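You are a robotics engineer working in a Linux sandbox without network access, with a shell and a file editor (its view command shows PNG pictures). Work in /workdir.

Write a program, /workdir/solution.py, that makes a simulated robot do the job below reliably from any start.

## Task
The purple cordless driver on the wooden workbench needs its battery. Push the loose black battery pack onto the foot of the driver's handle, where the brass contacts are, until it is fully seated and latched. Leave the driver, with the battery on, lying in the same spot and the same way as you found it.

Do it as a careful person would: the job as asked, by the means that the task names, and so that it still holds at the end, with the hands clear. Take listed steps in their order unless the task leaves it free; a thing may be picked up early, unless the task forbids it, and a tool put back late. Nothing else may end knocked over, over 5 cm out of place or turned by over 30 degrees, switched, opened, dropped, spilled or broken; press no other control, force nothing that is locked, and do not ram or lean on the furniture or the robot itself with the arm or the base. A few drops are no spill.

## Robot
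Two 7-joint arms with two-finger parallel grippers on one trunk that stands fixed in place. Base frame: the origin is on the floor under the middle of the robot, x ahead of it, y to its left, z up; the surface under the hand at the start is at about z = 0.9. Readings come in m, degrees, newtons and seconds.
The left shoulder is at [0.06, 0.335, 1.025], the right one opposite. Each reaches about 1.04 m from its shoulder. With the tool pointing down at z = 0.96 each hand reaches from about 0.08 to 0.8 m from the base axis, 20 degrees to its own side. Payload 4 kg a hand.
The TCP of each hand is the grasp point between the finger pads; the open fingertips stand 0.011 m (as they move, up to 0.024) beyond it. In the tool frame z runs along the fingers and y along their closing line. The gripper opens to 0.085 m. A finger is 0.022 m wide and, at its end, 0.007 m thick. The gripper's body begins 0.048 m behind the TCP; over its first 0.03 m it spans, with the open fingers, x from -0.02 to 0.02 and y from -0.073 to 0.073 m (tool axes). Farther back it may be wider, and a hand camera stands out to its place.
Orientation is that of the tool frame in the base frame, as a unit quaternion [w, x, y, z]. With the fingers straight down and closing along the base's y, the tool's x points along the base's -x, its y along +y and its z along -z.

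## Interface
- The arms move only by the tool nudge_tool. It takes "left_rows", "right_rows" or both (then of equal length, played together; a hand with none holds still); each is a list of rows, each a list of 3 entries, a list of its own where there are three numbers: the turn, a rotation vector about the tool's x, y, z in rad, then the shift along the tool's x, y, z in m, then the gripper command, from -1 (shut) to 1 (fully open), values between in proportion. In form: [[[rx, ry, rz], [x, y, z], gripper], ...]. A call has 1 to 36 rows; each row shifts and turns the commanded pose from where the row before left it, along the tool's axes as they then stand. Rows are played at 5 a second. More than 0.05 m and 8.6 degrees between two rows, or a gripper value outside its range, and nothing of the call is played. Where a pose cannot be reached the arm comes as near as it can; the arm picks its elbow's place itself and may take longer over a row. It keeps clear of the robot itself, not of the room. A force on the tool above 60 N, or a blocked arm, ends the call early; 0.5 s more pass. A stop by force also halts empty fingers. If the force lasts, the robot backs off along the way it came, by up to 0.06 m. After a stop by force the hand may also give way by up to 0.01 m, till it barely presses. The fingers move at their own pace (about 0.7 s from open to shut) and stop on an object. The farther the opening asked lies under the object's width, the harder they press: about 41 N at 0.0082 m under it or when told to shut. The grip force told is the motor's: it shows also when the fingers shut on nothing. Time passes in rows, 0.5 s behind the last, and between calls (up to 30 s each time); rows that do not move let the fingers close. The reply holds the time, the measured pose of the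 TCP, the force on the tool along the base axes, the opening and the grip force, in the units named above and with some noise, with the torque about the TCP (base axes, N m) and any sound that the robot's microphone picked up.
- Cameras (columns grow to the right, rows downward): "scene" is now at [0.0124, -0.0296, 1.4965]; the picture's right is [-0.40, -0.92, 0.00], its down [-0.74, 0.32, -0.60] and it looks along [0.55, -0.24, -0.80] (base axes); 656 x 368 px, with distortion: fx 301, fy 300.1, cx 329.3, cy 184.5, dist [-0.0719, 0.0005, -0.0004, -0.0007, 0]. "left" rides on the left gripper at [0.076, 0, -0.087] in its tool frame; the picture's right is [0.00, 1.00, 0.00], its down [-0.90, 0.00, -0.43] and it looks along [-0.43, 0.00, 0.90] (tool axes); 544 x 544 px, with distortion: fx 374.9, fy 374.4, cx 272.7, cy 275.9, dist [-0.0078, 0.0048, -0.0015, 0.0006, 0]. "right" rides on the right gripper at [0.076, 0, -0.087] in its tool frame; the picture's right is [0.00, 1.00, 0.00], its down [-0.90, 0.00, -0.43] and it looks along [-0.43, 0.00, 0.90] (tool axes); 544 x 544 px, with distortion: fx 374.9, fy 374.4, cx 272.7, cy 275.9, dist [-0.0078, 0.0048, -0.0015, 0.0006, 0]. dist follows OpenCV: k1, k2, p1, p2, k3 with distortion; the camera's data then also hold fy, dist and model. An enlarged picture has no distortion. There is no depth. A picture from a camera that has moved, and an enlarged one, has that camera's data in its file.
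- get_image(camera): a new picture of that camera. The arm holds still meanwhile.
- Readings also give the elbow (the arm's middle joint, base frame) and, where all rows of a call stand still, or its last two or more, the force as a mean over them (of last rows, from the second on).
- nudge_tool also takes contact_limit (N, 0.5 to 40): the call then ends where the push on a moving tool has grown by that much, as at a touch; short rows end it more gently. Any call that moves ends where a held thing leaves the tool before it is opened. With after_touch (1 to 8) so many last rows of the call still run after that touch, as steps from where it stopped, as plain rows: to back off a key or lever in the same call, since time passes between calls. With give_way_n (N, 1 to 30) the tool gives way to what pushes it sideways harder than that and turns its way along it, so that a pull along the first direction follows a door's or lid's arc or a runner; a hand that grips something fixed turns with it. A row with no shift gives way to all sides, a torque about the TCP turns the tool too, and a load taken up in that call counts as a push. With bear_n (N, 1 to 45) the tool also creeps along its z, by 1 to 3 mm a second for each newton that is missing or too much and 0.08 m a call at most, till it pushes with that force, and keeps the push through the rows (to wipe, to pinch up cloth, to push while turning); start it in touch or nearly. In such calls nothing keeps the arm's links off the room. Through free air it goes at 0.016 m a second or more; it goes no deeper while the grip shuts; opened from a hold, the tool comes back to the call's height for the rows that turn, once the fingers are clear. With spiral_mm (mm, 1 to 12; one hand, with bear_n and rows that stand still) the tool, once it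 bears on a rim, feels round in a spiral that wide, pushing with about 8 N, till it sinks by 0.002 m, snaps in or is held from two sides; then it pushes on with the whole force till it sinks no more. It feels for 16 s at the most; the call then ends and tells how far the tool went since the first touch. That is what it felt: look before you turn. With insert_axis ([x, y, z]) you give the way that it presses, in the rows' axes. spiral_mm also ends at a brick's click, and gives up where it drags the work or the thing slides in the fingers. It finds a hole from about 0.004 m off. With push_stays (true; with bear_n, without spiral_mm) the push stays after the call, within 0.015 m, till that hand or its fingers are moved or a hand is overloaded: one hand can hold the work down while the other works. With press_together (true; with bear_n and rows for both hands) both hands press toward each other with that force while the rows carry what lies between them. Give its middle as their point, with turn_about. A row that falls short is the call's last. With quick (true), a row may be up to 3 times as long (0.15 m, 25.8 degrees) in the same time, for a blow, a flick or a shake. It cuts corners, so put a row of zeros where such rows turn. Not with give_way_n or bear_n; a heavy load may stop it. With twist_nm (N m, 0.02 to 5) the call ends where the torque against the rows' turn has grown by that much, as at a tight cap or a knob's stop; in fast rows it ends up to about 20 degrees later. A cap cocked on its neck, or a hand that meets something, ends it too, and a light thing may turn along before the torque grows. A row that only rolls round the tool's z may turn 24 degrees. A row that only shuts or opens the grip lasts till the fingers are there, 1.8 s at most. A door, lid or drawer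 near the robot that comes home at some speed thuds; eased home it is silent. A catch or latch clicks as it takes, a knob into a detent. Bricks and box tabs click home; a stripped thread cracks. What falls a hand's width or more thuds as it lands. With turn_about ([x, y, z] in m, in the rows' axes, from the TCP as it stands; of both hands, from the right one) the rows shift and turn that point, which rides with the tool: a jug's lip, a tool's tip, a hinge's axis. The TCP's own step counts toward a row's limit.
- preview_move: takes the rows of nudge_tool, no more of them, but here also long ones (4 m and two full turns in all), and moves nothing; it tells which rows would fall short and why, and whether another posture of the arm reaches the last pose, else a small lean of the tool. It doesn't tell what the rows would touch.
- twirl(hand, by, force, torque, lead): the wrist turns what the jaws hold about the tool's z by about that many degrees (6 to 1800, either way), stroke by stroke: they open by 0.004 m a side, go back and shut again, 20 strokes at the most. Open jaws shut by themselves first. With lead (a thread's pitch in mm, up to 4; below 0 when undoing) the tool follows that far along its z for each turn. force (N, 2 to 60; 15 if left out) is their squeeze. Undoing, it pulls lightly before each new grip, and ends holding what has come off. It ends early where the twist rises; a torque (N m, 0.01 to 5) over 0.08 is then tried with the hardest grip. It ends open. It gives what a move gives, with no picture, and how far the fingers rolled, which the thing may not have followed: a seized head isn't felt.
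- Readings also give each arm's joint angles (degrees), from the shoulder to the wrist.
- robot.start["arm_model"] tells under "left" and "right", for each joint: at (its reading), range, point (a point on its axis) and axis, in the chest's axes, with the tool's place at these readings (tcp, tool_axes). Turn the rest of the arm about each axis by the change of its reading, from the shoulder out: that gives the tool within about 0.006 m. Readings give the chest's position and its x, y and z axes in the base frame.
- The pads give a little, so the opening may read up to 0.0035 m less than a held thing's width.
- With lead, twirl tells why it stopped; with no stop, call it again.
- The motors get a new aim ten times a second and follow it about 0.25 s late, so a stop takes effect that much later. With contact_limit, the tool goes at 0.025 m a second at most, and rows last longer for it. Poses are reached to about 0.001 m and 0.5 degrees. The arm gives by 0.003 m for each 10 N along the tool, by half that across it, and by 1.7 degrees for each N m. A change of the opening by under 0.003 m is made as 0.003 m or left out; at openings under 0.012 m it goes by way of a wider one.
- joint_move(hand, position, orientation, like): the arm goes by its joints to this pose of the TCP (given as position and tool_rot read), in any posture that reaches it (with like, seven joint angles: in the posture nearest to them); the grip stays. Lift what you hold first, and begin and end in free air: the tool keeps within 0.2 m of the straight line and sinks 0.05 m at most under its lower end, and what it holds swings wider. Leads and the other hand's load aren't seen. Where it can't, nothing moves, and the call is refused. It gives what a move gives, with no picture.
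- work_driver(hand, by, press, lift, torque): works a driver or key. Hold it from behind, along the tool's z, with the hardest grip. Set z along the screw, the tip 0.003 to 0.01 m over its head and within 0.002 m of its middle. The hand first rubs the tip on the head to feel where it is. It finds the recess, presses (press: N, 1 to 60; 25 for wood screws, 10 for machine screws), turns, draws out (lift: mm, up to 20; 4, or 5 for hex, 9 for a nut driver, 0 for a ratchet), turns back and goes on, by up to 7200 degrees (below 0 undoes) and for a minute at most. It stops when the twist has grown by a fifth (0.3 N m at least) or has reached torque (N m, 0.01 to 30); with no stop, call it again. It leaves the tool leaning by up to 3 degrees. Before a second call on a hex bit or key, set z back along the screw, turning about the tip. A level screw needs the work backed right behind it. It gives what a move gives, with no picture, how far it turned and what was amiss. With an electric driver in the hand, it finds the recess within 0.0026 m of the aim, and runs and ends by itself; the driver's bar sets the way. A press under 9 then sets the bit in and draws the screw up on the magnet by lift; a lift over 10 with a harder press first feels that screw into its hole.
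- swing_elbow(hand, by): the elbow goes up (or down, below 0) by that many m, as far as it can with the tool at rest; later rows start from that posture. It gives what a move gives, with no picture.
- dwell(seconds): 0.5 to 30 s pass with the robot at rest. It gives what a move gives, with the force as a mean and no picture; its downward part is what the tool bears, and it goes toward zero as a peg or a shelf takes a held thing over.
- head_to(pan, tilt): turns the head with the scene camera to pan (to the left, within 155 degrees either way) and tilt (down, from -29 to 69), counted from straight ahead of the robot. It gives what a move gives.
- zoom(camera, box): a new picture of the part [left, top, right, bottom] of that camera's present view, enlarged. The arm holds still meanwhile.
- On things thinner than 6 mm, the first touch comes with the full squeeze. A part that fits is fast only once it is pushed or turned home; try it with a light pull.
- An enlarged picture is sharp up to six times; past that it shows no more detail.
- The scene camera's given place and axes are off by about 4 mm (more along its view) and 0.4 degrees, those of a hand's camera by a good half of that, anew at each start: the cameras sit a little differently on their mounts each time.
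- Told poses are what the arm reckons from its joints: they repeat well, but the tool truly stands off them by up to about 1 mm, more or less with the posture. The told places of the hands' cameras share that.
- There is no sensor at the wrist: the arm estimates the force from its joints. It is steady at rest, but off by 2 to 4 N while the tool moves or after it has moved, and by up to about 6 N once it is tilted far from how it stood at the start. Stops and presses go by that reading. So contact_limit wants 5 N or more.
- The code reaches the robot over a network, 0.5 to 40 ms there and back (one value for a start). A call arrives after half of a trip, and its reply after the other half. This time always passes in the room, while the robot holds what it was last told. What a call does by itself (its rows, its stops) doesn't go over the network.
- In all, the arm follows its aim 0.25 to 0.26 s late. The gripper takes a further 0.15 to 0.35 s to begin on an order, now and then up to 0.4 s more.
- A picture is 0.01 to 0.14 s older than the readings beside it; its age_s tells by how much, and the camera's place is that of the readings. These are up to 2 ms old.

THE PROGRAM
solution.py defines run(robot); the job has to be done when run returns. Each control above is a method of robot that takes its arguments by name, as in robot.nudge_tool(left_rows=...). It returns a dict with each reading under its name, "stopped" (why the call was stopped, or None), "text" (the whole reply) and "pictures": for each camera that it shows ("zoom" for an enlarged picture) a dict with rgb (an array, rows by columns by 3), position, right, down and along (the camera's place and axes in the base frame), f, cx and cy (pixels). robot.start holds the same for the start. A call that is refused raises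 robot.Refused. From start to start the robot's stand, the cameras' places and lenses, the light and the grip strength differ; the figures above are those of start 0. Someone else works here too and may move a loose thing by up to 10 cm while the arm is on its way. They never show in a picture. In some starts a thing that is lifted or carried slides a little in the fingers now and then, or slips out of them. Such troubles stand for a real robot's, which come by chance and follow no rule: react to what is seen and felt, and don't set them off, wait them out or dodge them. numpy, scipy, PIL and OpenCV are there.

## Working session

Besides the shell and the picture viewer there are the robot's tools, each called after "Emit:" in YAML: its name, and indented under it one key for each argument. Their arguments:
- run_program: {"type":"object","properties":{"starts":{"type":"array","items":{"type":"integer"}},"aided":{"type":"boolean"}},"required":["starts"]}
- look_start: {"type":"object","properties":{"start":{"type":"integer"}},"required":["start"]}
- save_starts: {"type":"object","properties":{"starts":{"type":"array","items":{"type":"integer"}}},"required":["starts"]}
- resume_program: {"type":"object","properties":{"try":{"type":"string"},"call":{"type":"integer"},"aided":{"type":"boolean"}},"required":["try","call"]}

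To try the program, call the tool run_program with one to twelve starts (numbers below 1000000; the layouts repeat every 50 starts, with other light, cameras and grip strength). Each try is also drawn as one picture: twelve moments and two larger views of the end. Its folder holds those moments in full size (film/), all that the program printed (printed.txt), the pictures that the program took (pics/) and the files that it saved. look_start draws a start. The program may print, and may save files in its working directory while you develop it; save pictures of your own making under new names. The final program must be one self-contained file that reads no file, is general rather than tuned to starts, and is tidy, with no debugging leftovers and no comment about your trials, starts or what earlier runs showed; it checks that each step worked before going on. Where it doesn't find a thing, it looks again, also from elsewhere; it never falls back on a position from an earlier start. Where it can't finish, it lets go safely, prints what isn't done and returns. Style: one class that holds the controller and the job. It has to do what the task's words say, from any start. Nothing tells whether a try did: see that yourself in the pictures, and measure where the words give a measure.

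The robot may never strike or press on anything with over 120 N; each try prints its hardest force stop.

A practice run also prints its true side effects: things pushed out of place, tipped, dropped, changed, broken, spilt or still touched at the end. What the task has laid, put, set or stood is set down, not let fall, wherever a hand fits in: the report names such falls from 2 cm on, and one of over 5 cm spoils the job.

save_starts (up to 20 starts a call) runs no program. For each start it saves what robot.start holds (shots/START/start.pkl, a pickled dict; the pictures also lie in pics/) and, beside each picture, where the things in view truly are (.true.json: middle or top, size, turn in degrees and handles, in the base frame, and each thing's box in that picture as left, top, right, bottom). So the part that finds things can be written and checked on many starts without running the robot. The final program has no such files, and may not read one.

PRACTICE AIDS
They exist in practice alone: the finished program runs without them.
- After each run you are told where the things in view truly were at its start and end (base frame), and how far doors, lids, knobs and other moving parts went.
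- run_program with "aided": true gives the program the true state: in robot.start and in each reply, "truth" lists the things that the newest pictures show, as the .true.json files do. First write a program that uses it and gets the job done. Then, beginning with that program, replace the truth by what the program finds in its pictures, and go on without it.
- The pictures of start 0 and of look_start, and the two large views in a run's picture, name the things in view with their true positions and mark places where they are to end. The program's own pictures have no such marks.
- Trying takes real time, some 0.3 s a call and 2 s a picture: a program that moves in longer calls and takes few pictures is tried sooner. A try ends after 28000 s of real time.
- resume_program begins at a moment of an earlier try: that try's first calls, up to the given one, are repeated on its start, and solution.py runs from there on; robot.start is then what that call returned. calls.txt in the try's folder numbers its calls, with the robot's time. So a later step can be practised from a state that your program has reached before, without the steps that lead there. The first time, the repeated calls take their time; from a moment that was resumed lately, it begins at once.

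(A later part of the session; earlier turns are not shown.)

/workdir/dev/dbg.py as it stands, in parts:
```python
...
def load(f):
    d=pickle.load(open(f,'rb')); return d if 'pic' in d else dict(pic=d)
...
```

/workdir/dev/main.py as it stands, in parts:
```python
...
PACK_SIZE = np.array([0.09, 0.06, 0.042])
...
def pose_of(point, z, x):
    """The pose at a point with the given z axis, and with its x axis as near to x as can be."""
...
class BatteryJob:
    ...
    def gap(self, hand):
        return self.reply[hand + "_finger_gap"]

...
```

```bash
cd /workdir; ls; ls runs | tail -20; wc -l dev/*.py; cat dev/main.py
```

```text
dev
pics
runs
shots
solution.py
start0
002_start1
004_start0
005_start3
006_start3
007_start0
008_start0
009_start0
010_start0
010_start1
010_start2
010_start3
010_start4
011_start1
011_start2
012_start1
012_start2
  189 dev/aided1.py
   55 dev/base.py
   34 dev/bundle.py
   13 dev/cal1.py
   30 dev/cal2.py
   29 dev/dbg.py
   53 dev/kin.py
  545 dev/main.py
   14 dev/meas.py
   16 dev/meas2.py
   11 dev/mont.py
   14 dev/pk.py
   16 dev/t_scene.py
  154 dev/vis.py
   55 dev/wrap.py
 1228 total
"""Pushes the battery pack onto the foot of the cordless driver.

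The right hand fetches the pack. The left hand takes the driver by its handle and raises the foot a little,
while the driver's head stays on the bench. The right camera measures both the pack and the foot, the hands
press them together until the latch snaps, and the driver is laid back where it was.
"""
import itertools

import cv2
import numpy as np
from scipy.ndimage import gaussian_filter1d, map_coordinates
from scipy.optimize import least_squares
from scipy.spatial.transform import Rotation

UP = np.array([0.0, 0.0, 1.0])
BENCH_Z = 0.9
FULL_GAP = 0.085
ARM_REACH = 0.722

# A part is a rounded box: (colour, centre, size, radius of its edges).
# The pack's axes: from its middle, x toward the release tabs, z out of the label.
PACK_SIZE = np.array([0.09, 0.06, 0.042])
LAMPS = [(-0.0148 + 0.0126 * k, -0.0143, 0.0219) for k in (-1, 0, 1)]
PACK = [("black", (0, 0, 0), PACK_SIZE, 0.0054)] + [("green", lamp, (0.0095, 0.0055, 0), 0) for lamp in LAMPS]

# The driver's axes: from the middle contact, x toward the chuck, z up the handle; y points down as it lies.
DRIVER_RADIUS = 0.028
HANDLE_WIDTH = 0.04
HEAD_AXIS = np.array([0.0, 0.0, 0.142])
TRIGGER = (0.0212, 0, 0.0957)
FOOT = [("purple", (0, 0, 0.0123), (0.075, 0.056, 0.016), 0.005),
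        ("plate", (0, 0, 0.0018), (0.06, 0.044, 0.003), 0.0015)]
FOOT += [("brass", (0, 0.01 * k, 0), (0.0121, 0.0041, 0), 0) for k in (-1, 0, 1)]
DRIVER = [FOOT[0],
          ("black", (-0.008, 0, 0.067), (HANDLE_WIDTH, 0.029, 0.1), 0.0104),
          ("yellow", TRIGGER, (0.0154, 0.0147, 0.0233), 0.004),
          ("purple", (0.007, 0, HEAD_AXIS[2]), (0.17, 0.056, 0.056), DRIVER_RADIUS)]


class Trouble(Exception):
    """A step did not work."""


def unit(vector):
    return np.asarray(vector, float) / np.linalg.norm(vector)


def pose_of(point, z, x):
    """The pose at a point with the given z axis, and with its x axis as near to x as can be."""
    z = unit(z)
    x = unit(np.asarray(x, float) - z * np.dot(x, z))
    pose = np.eye(4)
    pose[:3] = np.column_stack([x, np.cross(z, x), z, point])
    return pose


def shift(vector):
    pose = np.eye(4)
    pose[:3, 3] = vector
    return pose


def turn(rotvec, about=(0.0, 0.0, 0.0)):
    pose = np.eye(4)
    pose[:3, :3] = Rotation.from_rotvec(rotvec).as_matrix()
    pose[:3, 3] = about - pose[:3, :3] @ about
    return pose


def inverse(pose):
    return np.linalg.inv(pose)


def place(pose, points):
    return np.asarray(points) @ pose[:3, :3].T + pose[:3, 3]


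def between(a, b):
    """The shift and the rotation vector from pose a to pose b, in a's axes."""
    step = inverse(a) @ b
    return step[:3, 3], Rotation.from_matrix(step[:3, :3]).as_rotvec()


def close_to(a, b, distance, degrees):
    offset, rotvec = between(a, b)
    return np.linalg.norm(offset) < distance and np.linalg.norm(rotvec) < np.radians(degrees)


def lattice(xs, ys, zs):
    return np.array(list(itertools.product(xs, ys, zs)), float)


SEATED = pose_of((0, 0, -PACK_SIZE[2] / 2), (0, 0, -1), (-1, 0, 0))


def project(picture, points):
    """The pixels of base-frame points in an enlarged picture."""
    rays = np.asarray(points) - picture["position"]
    scale = picture["f"] / np.maximum(rays @ picture["along"], 1e-3)
    return np.stack([scale * (rays @ picture["right"]) + picture["cx"],
                     scale * (rays @ picture["down"]) + picture["cy"]], axis=-1)


def on_plane(picture, pixel, point, normal):
    """Where a pixel's line of sight meets a plane."""
    ray = (picture["along"] * picture["f"] + picture["right"] * (pixel[0] - picture["cx"])
           + picture["down"] * (pixel[1] - picture["cy"]))
    return picture["position"] + ray * np.dot(point - picture["position"], normal) / np.dot(ray, normal)


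def channels(picture):
    return cv2.GaussianBlur(picture["rgb"].astype(np.float32), (0, 0), 0.8).transpose(2, 0, 1)


def colour_masks(picture):
    r, g, b = channels(picture)
    level = np.maximum(np.maximum(r, g), b) + 12
    black = (r < 0.68 * np.percentile(r, 75)) & (np.abs(r - b) < 0.3 * level)
    purple = np.minimum(b - g, (r + b) / 2 - g) > 0.08 * level
    return {"purple": purple, "not purple": ~purple, "black": black, "not black": ~black,
            "yellow": (2 * g - r - b > 0.25 * level) & (r > 0.85 * g),
            "green": (g - np.maximum(r, b) > 0.08 * level) & (g > 140)}


def contrast_maps(picture):
    """For each colour, a map that is higher on it than on what lies round it."""
    r, g, b = channels(picture)
    return {"purple": b - g + 0.1 * r, "green": g - 0.5 * (r + b), "brass": r - b,
            "yellow": g - b, "black": 0.4 * b - r, "plate": g - 2 * b}


def blobs(mask):
    """The middles of a mask's largest patches."""
    count, _, stats, middles = cv2.connectedComponentsWithStats(mask.astype(np.uint8))
    order = sorted(range(1, count), key=lambda k: -stats[k, cv2.CC_STAT_AREA])
    return [middles[k] for k in order[:25] if stats[k, cv2.CC_STAT_AREA] >= 3]


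def likeness(picture, masks, poses, marks):
    """For each pose, how well the picture shows the marks: (colour, points in the thing's axes)."""
    height, width = picture["rgb"].shape[:2]
    score = np.ones(len(poses))
    for colour, points in marks:
        seen = np.einsum("nij,kj->nki", poses[:, :3, :3], np.asarray(points)) + poses[:, None, :3, 3]
        u, v = np.rint(project(picture, seen)).astype(int).transpose(2, 0, 1)
        inside = (u >= 0) & (u < width) & (v >= 0) & (v < height)
        hits = masks[colour][np.clip(v, 0, height - 1), np.clip(u, 0, width - 1)]
        score *= np.where(inside, hits, 0.5).mean(axis=1)
    return score


def search(picture, lying, colour, anchors, marks):
    """Tries a lying thing at every turn round each patch of its telling colour. Returns the likeliest pose."""
    masks = colour_masks(picture)
    turned = np.array([turn(UP * angle) @ lying for angle in np.radians(np.arange(0, 360, 4))])
    best, best_score = None, 0.25
    for pixel, anchor in itertools.product(blobs(masks[colour]), anchors):
        spot = on_plane(picture, pixel, place(lying, anchor), UP)
        poses = turned.copy()
        poses[:, :3, 3] = spot - turned[:, :3, :3] @ anchor
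        scores = likeness(picture, masks, poses, marks)
        if scores.max() > best_score:
            tied = np.flatnonzero(scores > scores.max() - 0.02)
            facing = poses[tied, :3, 0]
            best, best_score = poses[tied[np.argmax(facing @ facing.mean(axis=0))]], scores.max()
    return best


def outline(parts, eye):
    """Points on the parts' outlines as seen from eye, the outward and the running direction there, and the colour."""
    rows = []
    for colour, centre, size, radius in parts:
        core = np.maximum(np.asarray(size) / 2 - radius, 0.0)
        for axis, side_i, side_j in itertools.product(np.flatnonzero(core > 1e-4), (-1, 1), (-1, 1)):
            along, across_i, across_j = np.roll(np.eye(3), -axis, axis=0) * [[1], [side_i], [side_j]]
            edge = centre + core * (across_i + across_j)
            sight = np.array([across_i, across_j]) @ (eye - edge)
            slant = np.arccos(min(1.0, radius / np.linalg.norm(sight)))
            for angle in np.arctan2(sight[1], sight[0]) + np.array([-slant, slant]):
                if np.cos(angle) > 0 and np.sin(angle) > 0:
                    outward = np.cos(angle) * across_i + np.sin(angle) * across_j
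                    stations = np.linspace(-0.8, 0.8, max(4, int(core[axis] / 0.001))) * core[axis]
                    rows += [(edge + radius * outward + t * along, outward, along, colour) for t in stations]
    return [np.array(column) for column in zip(*rows)]


def find_edges(picture, maps, pose, parts, reach):
    """Looks across the expected outline, reach (m) to each side, for where the parts' colours end."""
    eye = place(inverse(pose), picture["position"])
    points, outward, along, colours = outline(parts, eye)
    pixels = project(picture, place(pose, points))
    tangents = project(picture, place(pose, points + 1e-4 * along)) - pixels
    tangents /= np.linalg.norm(tangents, axis=1, keepdims=True) + 1e-12
    normals = tangents[:, ::-1] * [1, -1]
    outside = project(picture, place(pose, points + 1e-4 * outward)) - pixels
    normals *= np.sign(np.sum(normals * outside, axis=1, keepdims=True))
    scale = picture["f"] / np.linalg.norm(eye - points.mean(axis=0))
    half = int(max(3, reach * scale)) + 3
    offsets = np.arange(-half, half + 1)
    grid = (pixels[:, None, None] + offsets[:, None, None] * normals[:, None, None]
            + np.arange(-2, 3)[:, None] * tangents[:, None, None])
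    drop = np.zeros((len(points), len(offsets)))
    for colour in set(colours):
        mine = colours == colour
        profile = map_coordinates(maps[colour], [grid[mine, ..., 1], grid[mine, ..., 0]], order=1, mode="nearest")
        drop[mine] = -gaussian_filter1d(profile.mean(axis=2), 1.0, axis=1, order=1)
    best = 2 + np.argmax(drop[:, 2:-2], axis=1)
    before, peak, after = (drop[np.arange(len(points)), best + k] for k in (-1, 0, 1))
    found = offsets[best] + 0.5 * (after - before) / np.maximum(2 * peak - before - after, 1e-6)
    height, width = picture["rgb"].shape[:2]
    in_view = ((pixels > 3) & (pixels < [width - 4, height - 4])).all(axis=1)
    good = in_view & (peak > 1.2) & (peak >= before) & (peak >= after)
    return points[good], (pixels + found[:, None] * normals)[good], normals[good], scale, in_view.sum()


def fit_outline(picture, pose, parts, doubt, reaches, start=None):
    """Refines a pose that may be off by doubt (m along its axes, then degrees about them).

    Returns the pose and the share of the outline in view that the picture bears out."""
    maps = contrast_maps(picture)
    doubt = np.concatenate([doubt[:3], np.radians(doubt[3:])])
    state = np.zeros(6) if start is None else np.concatenate(between(pose, start)) / doubt

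    def posed(values):
        return pose @ shift(values[:3] * doubt[:3]) @ turn(values[3:] * doubt[3:])

    def misses(values):
        return np.sum((project(picture, place(posed(values), points)) - pixels) * normals, axis=1)

    def costs(values):
        miss = misses(values) / max(0.6, 0.12 * reach * scale)
        return np.concatenate([np.sign(miss) * np.sqrt(np.log1p(miss * miss)), values])

    for reach in reaches:
        points, pixels, normals, scale, in_view = find_edges(picture, maps, posed(state), parts, reach)
        if len(points) < 20:
            return pose, 0.0
        state = least_squares(costs, state, max_nfev=25).x
    return posed(state), np.sum(np.abs(misses(state)) < max(1.5, 0.0004 * scale)) / in_view


def find_pack(picture):
    """The pose of the pack where it lies label up on the bench, or None."""
    lying = shift(UP * (BENCH_Z + PACK_SIZE[2] / 2))
    marks = [("green", LAMPS),
             ("black", lattice((-0.037, 0.012, 0.025, 0.037), (-0.022, -0.003, 0.022), [0.021])),
             ("not black", np.vstack([lattice((-0.08, 0.08), (-0.02, 0, 0.02), [0]),
                                      lattice((-0.03, 0, 0.03), (-0.065, 0.065), [0])]))]
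    pose = search(picture, lying, "green", LAMPS, marks)
    if pose is None:
        return None
    pose, share = fit_outline(picture, pose, PACK, (0.005, 0.005, 0.001, 0.05, 0.05, 5), (0.006, 0.003, 0.0015, 0.001))
    return pose if share > 0.4 else None


def find_driver(picture):
    """The pose of the driver where it lies on its side on the bench, or None."""
    lying = pose_of(UP * (BENCH_Z + DRIVER_RADIUS), (0, 1, 0), (1, 0, 0))
    marks = [("purple", lattice((-0.04, -0.02, 0, 0.02, 0.04, 0.055), [-0.01], (0.13, 0.152))),
             ("purple", lattice((-0.025, -0.012, 0, 0.012, 0.025), [-0.026], [0.012])),
             ("black", lattice((-0.018, 0), [-0.012], (0.06, 0.08, 0.1))),
             ("not purple", lattice((-0.09, 0.1), [0], (0.03, 0.08, 0.142)))]
    pose = search(picture, lying, "yellow", [TRIGGER], marks)
    if pose is None:
        return None
    pose, share = fit_outline(picture, pose, DRIVER, (0.005, 0.001, 0.005, 0.05, 5, 0.05), (0.008, 0.004, 0.002, 0.001))
    return pose if share > 0.4 else None


def find_held_pack(picture, expected):
    """The pose of the pack between the fingers, where it may have slid or swung from the expected one, or None."""
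    rows, columns = np.nonzero(colour_masks(picture)["green"])
    if len(rows) < 200:
        return None
    fits = []
    for swing in np.radians((0, -12, 12, -24, 24)):
        guess = expected @ turn((0, swing, 0))
        lamp = place(guess, LAMPS[1])
        guess = shift(on_plane(picture, (np.median(columns), np.median(rows)), lamp, guess[:3, 2]) - lamp) @ guess
        fits.append(fit_outline(picture, guess, PACK, (0.005, 0.003, 0.005, 1.5, 10, 1.5),
                                (0.004, 0.003, 0.0015, 0.0008, 0.0005)))
        if fits[-1][1] > 0.6:
            break
    pose, share = max(fits, key=lambda fit: fit[1])
    return pose if share > 0.35 else None


def find_foot(picture, expected):
    """The pose of the held driver, measured on the sole of its foot, or None."""
    for offset in lattice((0, -0.007, 0.007), (0, -0.007, 0.007), [0]):
        pose, share = fit_outline(picture, expected, FOOT, (0.005, 0.005, 0.005, 3, 0.7, 1),
                                  (0.005, 0.003, 0.0015, 0.0008, 0.0005), start=expected @ shift(offset))
        if share > 0.6:
            return pose
    return None


class BatteryJob:
    RAISE = np.radians(14)
    PARKED = {"left": (pose_of((0.42, 0.38, 1.15), -UP, (0, -1, 0)), [0, 10, 0, 80, 0, 90, 90]),
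              "right": (pose_of((0.42, -0.4, 1.15), -UP, (0.3, 1, 0)), [0, 10, 0, 80, 0, 90, 70])}

    def __init__(self, robot):
        self.robot = robot
        self.reply = robot.start
        self.aim = {hand: self.tool(hand) for hand in self.PARKED}
        self.grip = {hand: 1.0 for hand in self.PARKED}
        self.lenses = dict(robot.start["pictures"])
        self.mounts = {hand: inverse(self.tool(hand)) @ pose_of(lens["position"], lens["along"], lens["right"])
                       for hand, lens in self.lenses.items() if hand in self.PARKED}

    # Moving

    def tool(self, hand):
        w, x, y, z = self.reply[hand + "_tool_rot"]
        return shift(self.reply[hand + "_position"]) @ turn(Rotation.from_quat([x, y, z, w]).as_rotvec())

    def force(self, hand):
        return np.array(self.reply[hand + "_ft_force"])

    def gap(self, hand):
        return self.reply[hand + "_finger_gap"]

    def stretch(self, hand, pose):
        """How far the wrist is from the shoulder with the tool at this pose."""
        model = self.robot.start["arm_model"][hand]
        shoulder = np.add(model["point"][1], self.robot.start["chest position"])
        wrist = place(pose, (0, 0, -np.linalg.norm(np.subtract(model["tcp"], model["point"][5]))))
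        return np.linalg.norm(wrist - shoulder)

    def play(self, goals, step, **options):
        """Takes the hands' aims straight to their goals, step (m) a row. Returns whether all rows were played."""
        ways = {hand: between(self.aim[hand], goal) for hand, goal in goals.items()}
        count = max(max(np.linalg.norm(offset) / step, np.linalg.norm(rotvec) / min(0.14, 5 * step), 1)
                    for offset, rotvec in ways.values())
        count = int(np.ceil(count))
        for first in range(0, count, 36):
            rows = {hand + "_rows": [[(rotvec / count).tolist(),
                                      (turn(-rotvec * k / count)[:3, :3] @ offset / count).tolist(), self.grip[hand]]
                                     for k in range(first, min(first + 36, count))]
                    for hand, (offset, rotvec) in ways.items()}
            self.reply = self.robot.nudge_tool(**rows, **options)
            if self.reply["stopped"]:
                self.aim.update({hand: self.tool(hand) for hand in goals})
                return False
        self.aim.update(goals)
        return True

    def move(self, hand, goal, step=0.03, **options):
        if not self.play({hand: goal}, step, **options) or not close_to(self.tool(hand), goal, 0.015, 5):
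            self.aim[hand] = self.tool(hand)
            raise Trouble(f"the {hand} hand did not get where it should ({self.reply['stopped']})")

    def settle(self, hand, goal):
        """Corrects the aim until the measured pose is the goal."""
        for _ in range(6):
            self.wait()
            if close_to(self.tool(hand), goal, 0.0005, 0.35):
                return
            self.play({hand: self.aim[hand] @ inverse(self.tool(hand)) @ goal}, 0.005)

    def wait(self):
        self.reply = self.robot.dwell(seconds=0.5)

    def set_gap(self, hand, gap):
        self.grip[hand] = 2 * gap / FULL_GAP - 1
        self.reply = self.robot.nudge_tool(**{hand + "_rows": [[[0, 0, 0], [0, 0, 0], self.grip[hand]]]})

    def park(self, hand):
        pose, posture = self.PARKED[hand]
        x, y, z, w = Rotation.from_matrix(pose[:3, :3]).as_quat().tolist()
        try:
            self.reply = self.robot.joint_move(hand=hand, position=pose[:3, 3].tolist(),
                                               orientation=[w, x, y, z], like=posture)
            self.aim[hand] = self.tool(hand)
        except self.robot.Refused:
            self.move(hand, pose)

    # Looking

    def look(self, camera, point=None, radius=None):
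        """An enlarged picture of what lies within radius of a point, or of the camera's whole view."""
        lens = dict(self.lenses[camera])
        if camera in self.mounts:
            self.wait()
            lens.update(zip(("right", "down", "along", "position"), (self.tool(camera) @ self.mounts[camera])[:3].T))
        size = np.array(lens["rgb"].shape[1::-1], float)
        middle, half = size / 2, size / 2
        if point is not None:
            wanted = lens["f"] * radius / np.dot(point - lens["position"], lens["along"])
            half = half * np.clip(wanted / half[1], 1 / 6, 1)
            middle = np.clip(project(lens, point), half, size - half)
        box = np.rint([*(middle - half), *(middle + half)]).astype(int).tolist()
        return self.robot.zoom(camera=camera, box=box)["pictures"]["zoom"]

    def survey(self, finder, name):
        """Searches the bench with the head camera."""
        for x, y, radius in ((0.7, 0, 0.25), (0.6, -0.25, 0.2), (0.85, 0.2, 0.2), (0.45, -0.45, 0.2), (0.9, -0.15, 0.2)):
            spot = np.array([x, y, BENCH_Z])
            sight = spot - self.lenses["scene"]["position"]
            self.reply = self.robot.head_to(pan=float(np.degrees(np.arctan2(sight[1], sight[0]))),
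                                            tilt=float(np.degrees(np.arcsin(-unit(sight)[2]))))
            self.wait()
            self.lenses["scene"] = self.robot.get_image(camera="scene")["pictures"]["scene"]
            pose = finder(self.look("scene", spot, radius))
            if pose is not None:
                return pose
        raise Trouble(f"the {name} is not to be seen")

    def approach(self, hand, finder, pose, grasp_for, stand_off):
        """Brings the open hand round a thing, following it with the hand's camera. Returns its pose and the grasp."""
        self.move(hand, shift(0.02 * UP) @ grasp_for(pose) @ shift((0, 0, -0.13)))
        for _ in range(6):
            seen = finder(self.look(hand))
            if seen is None:
                self.move(hand, shift(0.04 * UP) @ grasp_for(pose) @ shift((0, 0, -0.2)))
                seen = finder(self.look(hand))
            if seen is None:
                break
            pose, grasp = seen, grasp_for(seen)
            ready = grasp @ shift((0, 0, -stand_off))
            if close_to(self.tool(hand), ready, 0.008, 4):
                self.move(hand, ready, 0.01)
                self.move(hand, grasp, 0.005, contact_limit=14)
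                return pose, grasp
            self.move(hand, ready, 0.02, contact_limit=20)
        raise Trouble(f"the {hand} camera lost sight of what the hand was to take")

    # The job

    def pack_grasp(self, pack):
        """A grip across the pack's width, leaning as far as the arm's reach asks for."""
        for lean in np.radians(np.arange(45, 66, 2)):
            grasp = pack @ pose_of((-0.012, 0, 0.008), (np.sin(lean), 0, -np.cos(lean)), UP)
            if self.stretch("right", shift(0.07 * UP) @ grasp) < ARM_REACH:
                break
        return grasp

    def raised(self, driver):
        """The driver rolled about its head, so that a hand fits round its foot."""
        return driver @ turn((-self.RAISE, 0, 0), HEAD_AXIS)

    def driver_grasp(self, driver):
        """A grip on the handle, between the foot and the trigger."""
        for lean in np.radians(np.arange(17, 28, 2)):
            grip = pose_of((-0.008, -0.003, 0.057), (0, np.cos(lean), np.sin(lean)), (0, 0, 1))
            if self.stretch("left", self.raised(driver) @ grip) < ARM_REACH - 0.01:
                break
        return driver @ grip

    def held_pack(self):
        """Measures anew where the pack is in the right hand."""
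        picture = self.look("right")
        pack = find_held_pack(picture, self.tool("right") @ self.pack_in_hand)
        if pack is None or abs(self.gap("right") - PACK_SIZE[1]) > 0.007:
            raise Trouble("the pack is not in the hand")
        self.pack_in_hand = inverse(self.tool("right")) @ pack

    def carry(self, pack, step=0.025, **options):
        self.move("right", pack @ inverse(self.pack_in_hand), step, **options)

    def fetch_pack(self, pack, driver):
        pack, _ = self.approach("right", find_pack, pack, self.pack_grasp, 0.07)
        self.set_gap("right", 0)
        self.pack_in_hand = inverse(self.tool("right")) @ pack
        self.held_pack()
        self.carry(shift(0.072 * UP) @ pack, 0.02)
        waiting = place(driver, (0.16, 0, 0.05))
        waiting[2] = pack[2, 3] + 0.072
        self.carry(pose_of(waiting, UP, -driver[:3, 0]))
        self.held_pack()

    def take_driver(self, driver):
        self.set_gap("left", 0.07)
        self.found_at, self.grasp = self.approach("left", find_driver, driver, self.driver_grasp, 0.07)
        self.set_gap("left", 0)
        if abs(self.gap("left") - HANDLE_WIDTH) > 0.005:
            raise Trouble("the driver's handle is not in the hand")
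        self.driver_in_hand = inverse(self.tool("left")) @ self.found_at
        goal = self.raised(self.found_at) @ inverse(self.driver_in_hand)
        while self.stretch("left", goal) > ARM_REACH:
            goal = shift(-0.003 * self.found_at[:3, 2]) @ goal
        self.move("left", goal, 0.008)
        self.settle("left", goal)

    def measure_foot(self):
        """Holds the pack beside the foot, where the right camera sees both, and returns the driver's pose."""
        driver = self.tool("left") @ self.driver_in_hand
        eye = place(inverse(self.pack_in_hand), self.mounts["right"][:3, 3])
        hidden = eye[0] + (PACK_SIZE[0] / 2 - eye[0]) * (eye[2] + PACK_SIZE[2] / 2 + 0.015) / (eye[2] - PACK_SIZE[2] / 2)
        self.carry(driver @ shift((hidden + 0.035, 0, -0.015)) @ SEATED)
        self.held_pack()
        driver = find_foot(self.look("right", driver[:3, 3], 0.05), driver)
        if driver is None:
            raise Trouble("the foot is not to be seen")
        return driver

    def press(self, driver):
        """Presses the pack and the foot together until the latch snaps."""
        axis = driver[:3, 2]
        rest = dict(self.aim)
        unloaded = self.force("right")
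        snapped = False
        for depth in np.arange(0.004, 0.06, 0.0025):
            goals = {"right": shift(depth * axis) @ rest["right"],
                     "left": shift(-0.4 * (depth - 0.003) * axis) @ rest["left"]}
            if not self.play(goals, 0.005):
                break
            push = np.dot(unloaded - self.force("right"), axis)
            snapped = "snap" in self.reply["text"]
            if snapped or push > 46:
                break
        self.play({"right": shift(0.003 * axis) @ rest["right"], "left": rest["left"]}, 0.006)
        return snapped

    def mate(self):
        driver = self.measure_foot()
        self.carry(driver @ shift((0, 0, -0.015)) @ SEATED, 0.02)
        self.held_pack()
        poised = driver @ shift((0, 0, -0.003)) @ SEATED
        self.carry(poised, 0.006)
        self.settle("right", poised @ inverse(self.pack_in_hand))
        if not self.press(driver):
            raise Trouble("the pack did not latch")

    def lay_down(self):
        self.set_gap("right", 0.074)
        self.move("right", self.aim["right"] @ shift((0, 0, -0.09)), 0.015)
        self.move("left", shift(0.001 * UP) @ self.grasp, 0.006)
        self.set_gap("left", 0.065)
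        self.move("left", self.grasp @ shift((0, 0, -0.14)), 0.02)

    def run(self):
        self.park("left")
        self.park("right")
        driver = self.survey(find_driver, "driver")
        pack = self.survey(find_pack, "pack")
        self.fetch_pack(pack, driver)
        self.take_driver(driver)
        self.mate()
        self.lay_down()


def run(robot):
    BatteryJob(robot).run()
```

```bash
cd /workdir; cat dev/wrap.py; cat dev/pk.py; ls runs/012_start2; cat runs/012_start2/log.txt | cut -c1-260
```

```text
import pickle as _pickle, traceback as _tb, time as _time
_log = open("log.txt", "w")
def LOG(*a):
    print(*a, file=_log, flush=True)
np.set_printoptions(precision=4, suppress=True, linewidth=200)
class _Spy:
    def __init__(s, robot):
        s._r = robot; s.start = robot.start; s.Refused = robot.Refused; s.n = 0; s.last = robot.start
    def __getattr__(s, name):
        def call(**kw):
            s.n += 1
            o = getattr(s._r, name)(**kw)
            if name == "zoom":
                _pickle.dump(dict(pic=o["pictures"]["zoom"], truth=o.get("truth"), cam=kw["camera"],
                                  last={k: v for k, v in s.last.items() if k not in ("pictures", "truth")}), open("z%03d.pkl" % s.n, "wb"))
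                LOG("  #%d zoom" % s.n, kw["camera"], [(t["name"][:3], t["centre"], t["yaw"], t["tilt"]) for t in o.get("truth", []) if t["name"] in ("battery pack", "cordless driver")])
            elif name in ("nudge_tool", "joint_move"):
                hs = [h for h in ("left", "right") if h + "_rows" in kw or kw.get("hand") == h]
                ex = [l for l in o["text"].split("\n") if not l.startswith(("time_s", "left", "right", "chest", "head"))]
                LOG("#%d %.1f" % (s.n, o["time_s"]), *["%s %s g%.1f F%s q%s" % (h[0], o[h + "_position"], 1000 * o[h + "_finger_gap"], np.round(o[h + "_ft_force"]).astype(int).tolist(), np.round(o[h + "_joint angles"]).astype(int).tolist() if len(hs) == 1 else "") for h in hs], o["stopped"] or "", ex or "")
            if "left_position" in o: s.last = o
            return o
        return call
def _trace(name):
    f = globals()[name]
    def g(*a, **k):
        r = f(*a, **k)
        if name == "fit_outline":
            d = between(a[1], r[0]); LOG("      fit %.2f" % r[1], (d[0] * 1000).round(1), np.degrees(d[1]).round(1))
        else:
            LOG("    " + name, None if r is None else (r[:3, 3], round(float(np.degrees(np.arctan2(r[1, 0], r[0, 0]))), 1)))
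        return r
    globals()[name] = g
for _n in ("fit_outline", "find_pack", "find_driver", "find_held_pack", "find_foot"):
    _trace(_n)
_press = BatteryJob.press
def _p(self, *a, **k):
    f0 = self.force("right"); play = self.play; axis = a[0][:3, 2]; hist = []
    def pl(*b, **c):
        r = play(*b, **c); hist.append((round(float(np.dot(f0 - self.force("right"), axis)), 1), "snap" in self.reply["text"])); return r
    self.play = pl
    try: r = _press(self, *a, **k)
    finally: del self.play
    i = [j for j, h in enumerate(hist) if h[1]]
    msg = "PRESS %s force %s" % (r, [h[0] for h in hist[max(0, i[0] - 1):i[0] + 1]] if i else max(h[0] for h in hist))
    print(msg); LOG(msg); return r
BatteryJob.press = _p
_run = run
def run(robot):
    try:
        _run(_Spy(robot))
    except Exception:
        LOG(_tb.format_exc()); print(_tb.format_exc().strip().split("\n")[-1])
import sys,pickle,cv2,numpy as np
out,cols,w=sys.argv[1],int(sys.argv[2]),int(sys.argv[3])
def ld(f):
    if f.endswith('.png'): return cv2.imread(f)
    d=pickle.load(open(f,'rb')); d=d.get('pic',d); return d['rgb'][...,::-1]
ims=[ld(f) for f in sys.argv[4:]]
ims=[cv2.resize(i,(w,int(i.shape[0]*w/i.shape[1])),interpolation=cv2.INTER_AREA) for i in ims]
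rows=[]
for k in range(0,len(ims),cols):
    r=ims[k:k+cols]; h=max(i.shape[0] for i in r)
    r=[np.pad(i,((0,h-i.shape[0]),(0,0),(0,0))) for i in r]
    r+= [np.zeros((h,w,3),np.uint8)]*(cols-len(r))
    rows.append(np.hstack(r))
cv2.imwrite(out,np.vstack(rows))
calls.txt
film
film.png
log.txt
pics
printed.txt
solution.py
z006.pkl
z010.pkl
z013.pkl
z016.pkl
z021.pkl
#1 2.8 l [0.4198, 0.3809, 1.1495] g85.3 F[0, -2, 0] q[-7, 7, 2, 80, 0, 93, 99]  
#2 6.7 r [0.4201, -0.4, 1.1504] g85.3 F[0, -1, 0] q[-18, 8, -8, 79, 1, 93, 83]  
  #6 zoom scene [('cor', [0.663, -0.15, 0.928], -135.0, 90)]
      fit 0.71 [-4.1  3.8  4.8] [-0.1  2.4 -0. ]
    find_driver (array([ 0.633 , -0.0442,  0.9242]), -134.4)
  #10 zoom scene [('cor', [0.663, -0.15, 0.928], -135.0, 90)]
      fit 0.94 [ 3.4 -7.7 -3.5] [ 0.   0.  -7.1]
    find_pack (array([0.8703, 0.0376, 0.9175]), 44.9)
#11 16.4 r [0.7975, -0.037, 1.0385] g85.3 F[0, 1, 1] q[9, 44, -10, 59, -24, 40, 44]  
  #13 zoom right [('cor', [0.663, -0.15, 0.928], -135.0, 90), ('bat', [0.884, 0.035, 0.921], 45.0, 0)]
      fit 0.94 [ 1.1  0.2 -3.2] [-0.   0.   1.3]
    find_pack (array([0.8866, 0.0386, 0.9178]), 45.3)
#14 22.1 r [0.8434, -0.0068, 0.975] g85.3 F[-1, 1, 2] q[10, 55, -11, 51, -24, 36, 47]  
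  #16 zoom right [('cor', [0.663, -0.15, 0.928], -135.0, 90), ('bat', [0.884, 0.035, 0.921], 45.0, 0)]
      fit 0.86 [ 0.7  0.5 -2.6] [ 0.  -0.   1.1]
    find_pack (array([0.8863, 0.0384, 0.9184]), 45.1)
#17 24.0 r [0.842, -0.0068, 0.9754] g85.3 F[-1, 0, 2] q[10, 55, -11, 51, -24, 35, 46]  
#18 27.4 r [0.8785, 0.0296, 0.9272] g85.3 F[-1, 0, 0] q[14, 65, -8, 37, -23, 38, 43]  
#19 29.2 r [0.8785, 0.0295, 0.9285] g67.9 F[-1, 0, 3] q[14, 65, -9, 37, -23, 38, 43]  
  #21 zoom right [('cor', [0.663, -0.15, 0.928], -135.0, 90), ('bat', [0.884, 0.035, 0.921], 45.0, 0)]
      fit 0.70 [1.4 0.2 1.1] [-0.1 -0.3  0.3]
    find_held_pack (array([0.8867, 0.038 , 0.9194]), 45.2)
Traceback (most recent call last):
  File "solution.py", line 598, in run
    _run(_Spy(robot))
    ~~~~^^^^^^^^^^^^^
  File "solution.py", line 545, in run
    BatteryJob(robot).run()
    ~~~~~~~~~~~~~~~~~~~~~^^
  File "solution.py", line 538, in run
    self.fetch_pack(pack, driver)
    ~~~~~~~~~~~~~~~^^^^^^^^^^^^^^
  File "solution.py", line 466, in fetch_pack
    self.held_pack()
    ~~~~~~~~~~~~~~^^
  File "solution.py", line 456, in held_pack
    raise Trouble("the pack is not in the hand")
<run_path>.Trouble: the pack is not in the hand
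```

```bash
cd /workdir; python -c "
import pickle
d=pickle.load(open('runs/012_start2/z021.pkl','rb'))
print(d['last']['text'])
"; python dev/pk.py pics/a.png 2 600 runs/012_start2/z016.pkl runs/012_start2/z021.pkl; grep -n "^#" runs/012_start1/log.txt | cut -c1-150 | sed -n 1,60p
```

```text
time_s: 30.2
left_position: [0.4202, 0.3803, 1.1496]
left_tool_rot: [-0.002, -0.707, 0.707, -0.001]
left_ft_force: [-0.4, -1.3, -0.7]
left_mean force: [-0.4, -1.28, -0.67]
left_wrist_torque: [0.19, -0.18, 0.09]
left_finger_gap: 0.0853
left_grip_force: 0.1
left_joint angles: [-6.6, 6.8, 2.1, 80.2, -0.4, 93.1, 98.6]
left_elbow: [0.109, 0.341, 1.4431]
right_position: [0.8784, 0.0293, 0.9284]
right_tool_rot: [-0.152, 0.848, 0.35, 0.369]
right_ft_force: [-2.3, -0.2, 3.7]
right_mean force: [-2.18, 0.13, 3.94]
right_wrist_torque: [-0.24, -0.17, -0.06]
right_finger_gap: 0.0679
right_grip_force: 48.6
right_joint angles: [14.4, 65.1, -8.5, 37.2, -22.7, 38.0, 42.8]
right_elbow: [0.4301, -0.2399, 1.203]
chest position: [0.0, 0.0, 1.0247]
chest axes: [[1.0, 0.0, 0.0001], [0.0, 1.0, 0.0], [-0.0001, 0.0, 1.0]]
head pan, tilt: [-0.2, 42.4]
1:#1 3.5 l [0.4199, 0.3803, 1.1501] g85.1 F[2, -1, 1] q[-10, 7, -2, 80, 0, 93, 98]  
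2:#2 7.4 r [0.42, -0.4003, 1.15] g85.1 F[1, -1, 2] q[-10, 7, 2, 80, 0, 93, 85]  
9:#11 16.6 r [0.8037, 0.0327, 1.03] g85.1 F[0, 1, 4] q[13, 47, -12, 60, -25, 29, 44]  
13:#14 21.1 r [0.839, 0.058, 0.9739] g85.1 F[-1, -2, 3] q[15, 56, -12, 52, -24, 28, 44]  
17:#17 23.0 r [0.839, 0.0577, 0.9742] g85.1 F[-1, -2, 3] q[15, 56, -12, 52, -24, 28, 44]  
18:#18 26.4 r [0.8767, 0.0958, 0.9303] g85.1 F[0, -1, 3] q[20, 67, -8, 34, -23, 33, 40]  
19:#19 28.2 r [0.8775, 0.0947, 0.9307] g64.0 F[1, -3, 6] q[19, 68, -8, 34, -23, 34, 40]  
23:#22 30.8 r [0.8765, 0.0968, 1.0069] g64.0 F[0, 1, 2] q[21, 65, -4, 25, -21, 44, 33]  
24:#23 34.7 r [0.5549, -0.1288, 1.0007] g64.0 F[0, 0, -1] q[-41, 30, -64, 120, -30, 2, 66]  
28:#26 37.0 l [0.4201, 0.38, 1.1501] g70.4 F[1, -1, -1] q[-10, 7, -2, 80, 0, 93, 98]  
29:#27 40.6 l [0.6517, 0.03, 1.0699] g70.4 F[1, 2, -1] q[23, 34, 1, 59, -10, 66, 24]  
33:#30 45.6 l [0.6697, 0.0085, 0.9903] g70.4 F[0, 1, 2] q[23, 39, -1, 67, -11, 52, 26]  
37:#33 47.5 l [0.6699, 0.0086, 0.9913] g70.4 F[0, 1, 0] q[23, 39, -1, 67, -11, 52, 26]  
38:#34 51.0 l [0.6903, -0.0131, 0.927] g70.4 F[0, 1, 0] q[25, 45, 1, 66, -12, 46, 27]  
39:#35 52.8 l [0.6907, -0.0123, 0.9272] g40.0 F[-1, 2, 0] q[25, 45, 1, 66, -12, 46, 27]  
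40:#36 54.8 l [0.693, -0.0145, 0.946] g40.0 F[2, 2, -5] q[28, 56, 5, 35, -8, 78, 20]  
41:#38 56.5 l [0.6929, -0.0148, 0.9465] g40.0 F[2, 1, -7] q[28, 56, 5, 35, -8, 79, 20]  
42:#40 58.3 l [0.6927, -0.0146, 0.9469] g40.0 F[2, 2, -8] q[29, 56, 5, 35, -8, 79, 20]  
43:#42 60.0 l [0.6923, -0.0141, 0.9471] g40.0 F[0, 2, -9] q[28, 56, 5, 36, -8, 78, 20]  
44:#44 61.8 l [0.6934, -0.0143, 0.9482] g40.0 F[0, 0, -10] q[28, 56, 5, 34, -8, 79, 20]  
45:#46 63.5 l [0.6928, -0.0145, 0.9479] g40.0 F[0, 0, -8] q[28, 56, 5, 36, -8, 78, 20]  
46:#48 67.3 r [0.5225, -0.0487, 0.9659] g63.7 F[1, -2, -1] q[35, 49, -29, 135, -49, -97, 92]  
54:#53 71.6 r [0.6079, 0.0398, 0.9748] g63.7 F[0, -3, -2] q[33, 50, -29, 114, -46, -81, 107]  
58:#56 73.9 r [0.6159, 0.0313, 0.9716] g63.7 F[0, -1, -2] q[32, 50, -28, 114, -44, -81, 106]  
59:#58 76.4 r [0.6154, 0.0328, 0.9748] g63.4 F[1, -2, -3] q[32, 50, -28, 114, -44, -81, 107]  
60:#60 78.1 l [0.6937, -0.0148, 0.9481] g40.0 F[4, -1, -9] q r [0.6169, 0.0299, 0.9736] g63.4 F[-1, -1, -1] q  
61:#61 78.9 l [0.6938, -0.0145, 0.9482] g40.0 F[7, -2, -11] q r [0.6174, 0.0302, 0.9737] g63.4 F[-3, 0, 0] q  
62:#62 79.6 l [0.6942, -0.0144, 0.9481] g40.0 F[10, -4, -11] q r [0.6178, 0.0305, 0.9734] g63.4 F[-6, 2, 0] q  
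63:#63 80.3 l [0.6939, -0.014, 0.9482] g40.0 F[11, -6, -11] q r [0.6177, 0.0307, 0.9736] g63.4 F[-7, 4, 1] q  
64:#64 81.0 l [0.6938, -0.0138, 0.9481] g40.0 F[15, -7, -12] q r [0.6179, 0.0307, 0.9735] g63.4 F[-10, 5, 2] q  
65:#65 81.8 l [0.6941, -0.0135, 0.9483] g40.0 F[17, -9, -12] q r [0.6183, 0.0308, 0.9738] g63.4 F[-13, 6, 5] q  
66:#66 82.5 l [0.6942, -0.0134, 0.9482] g40.0 F[19, -11, -13] q r [0.6183, 0.0305, 0.9739] g63.4 F[-16, 8, 5] q  
67:#67 83.2 l [0.6944, -0.0132, 0.9481] g40.0 F[22, -11, -14] q r [0.6187, 0.0306, 0.9737] g63.4 F[-17, 9, 6] q  
68:#68 84.0 l [0.6944, -0.0132, 0.9482] g40.0 F[23, -11, -14] q r [0.6188, 0.0304, 0.9737] g63.4 F[-20, 10, 7] q  
69:#69 84.7 l [0.6948, -0.0123, 0.9483] g40.0 F[26, -12, -16] q r [0.6193, 0.0302, 0.9741] g63.4 F[-24, 11, 8] q  ['heard: snap']
70:#70 86.0 l [0.6936, -0.0139, 0.9485] g40.0 F[2, 2, -8] q r [0.6183, 0.0295, 0.9743] g63.4 F[2, -4, -1] q  
72:#71 87.2 r [0.6169, 0.0316, 0.9737] g73.9 F[0, 1, 1] q[32, 50, -28, 114, -44, -81, 107]  
73:#72 89.6 r [0.5299, 0.0191, 0.9869] g73.9 F[0, 0, 5] q[39, 46, -31, 125, -53, -90, 102]  
74:#73 91.8 l [0.6903, -0.0131, 0.9282] g40.0 F[0, -1, -4] q[25, 46, 1, 65, -12, 47, 26]  
75:#74 92.9 l [0.6902, -0.013, 0.9283] g65.6 F[0, 1, -2] q[25, 45, 0, 66, -12, 46, 26]  
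76:#75 94.8 l [0.6479, 0.0295, 1.0546] g65.6 F[0, 0, -2] q[23, 32, 0, 66, -11, 58, 26]  
```

View /workdir/pics/a.png

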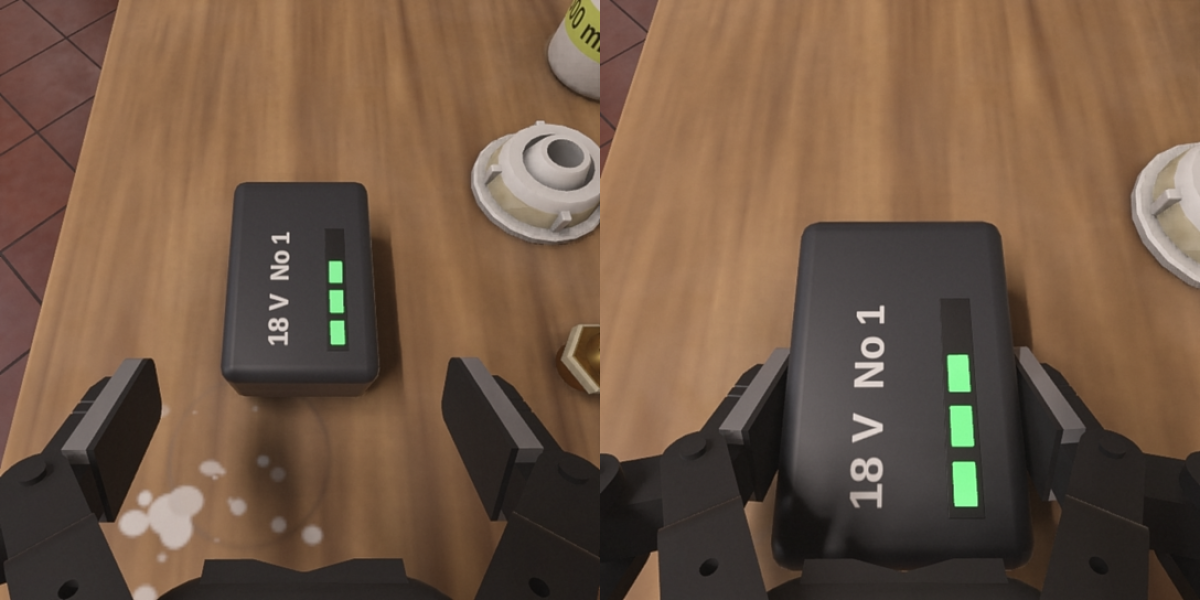

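```bash
cd /workdir; python - <<'E'
s=open('dev/main.py').read()
s=s.replace("pose_of((-0.012, 0, 0.008), (np.sin(lean)","pose_of((-0.018, 0, 0.009), (np.sin(lean)")
s=s.replace('abs(self.gap("right") - PACK_SIZE[1]) > 0.007','not -0.007 < self.gap("right") - PACK_SIZE[1] < 0.012')
open('dev/main.py','w').write(s)
E
cat dev/main.py dev/wrap.py > solution.py
```

```text
(no output)
```

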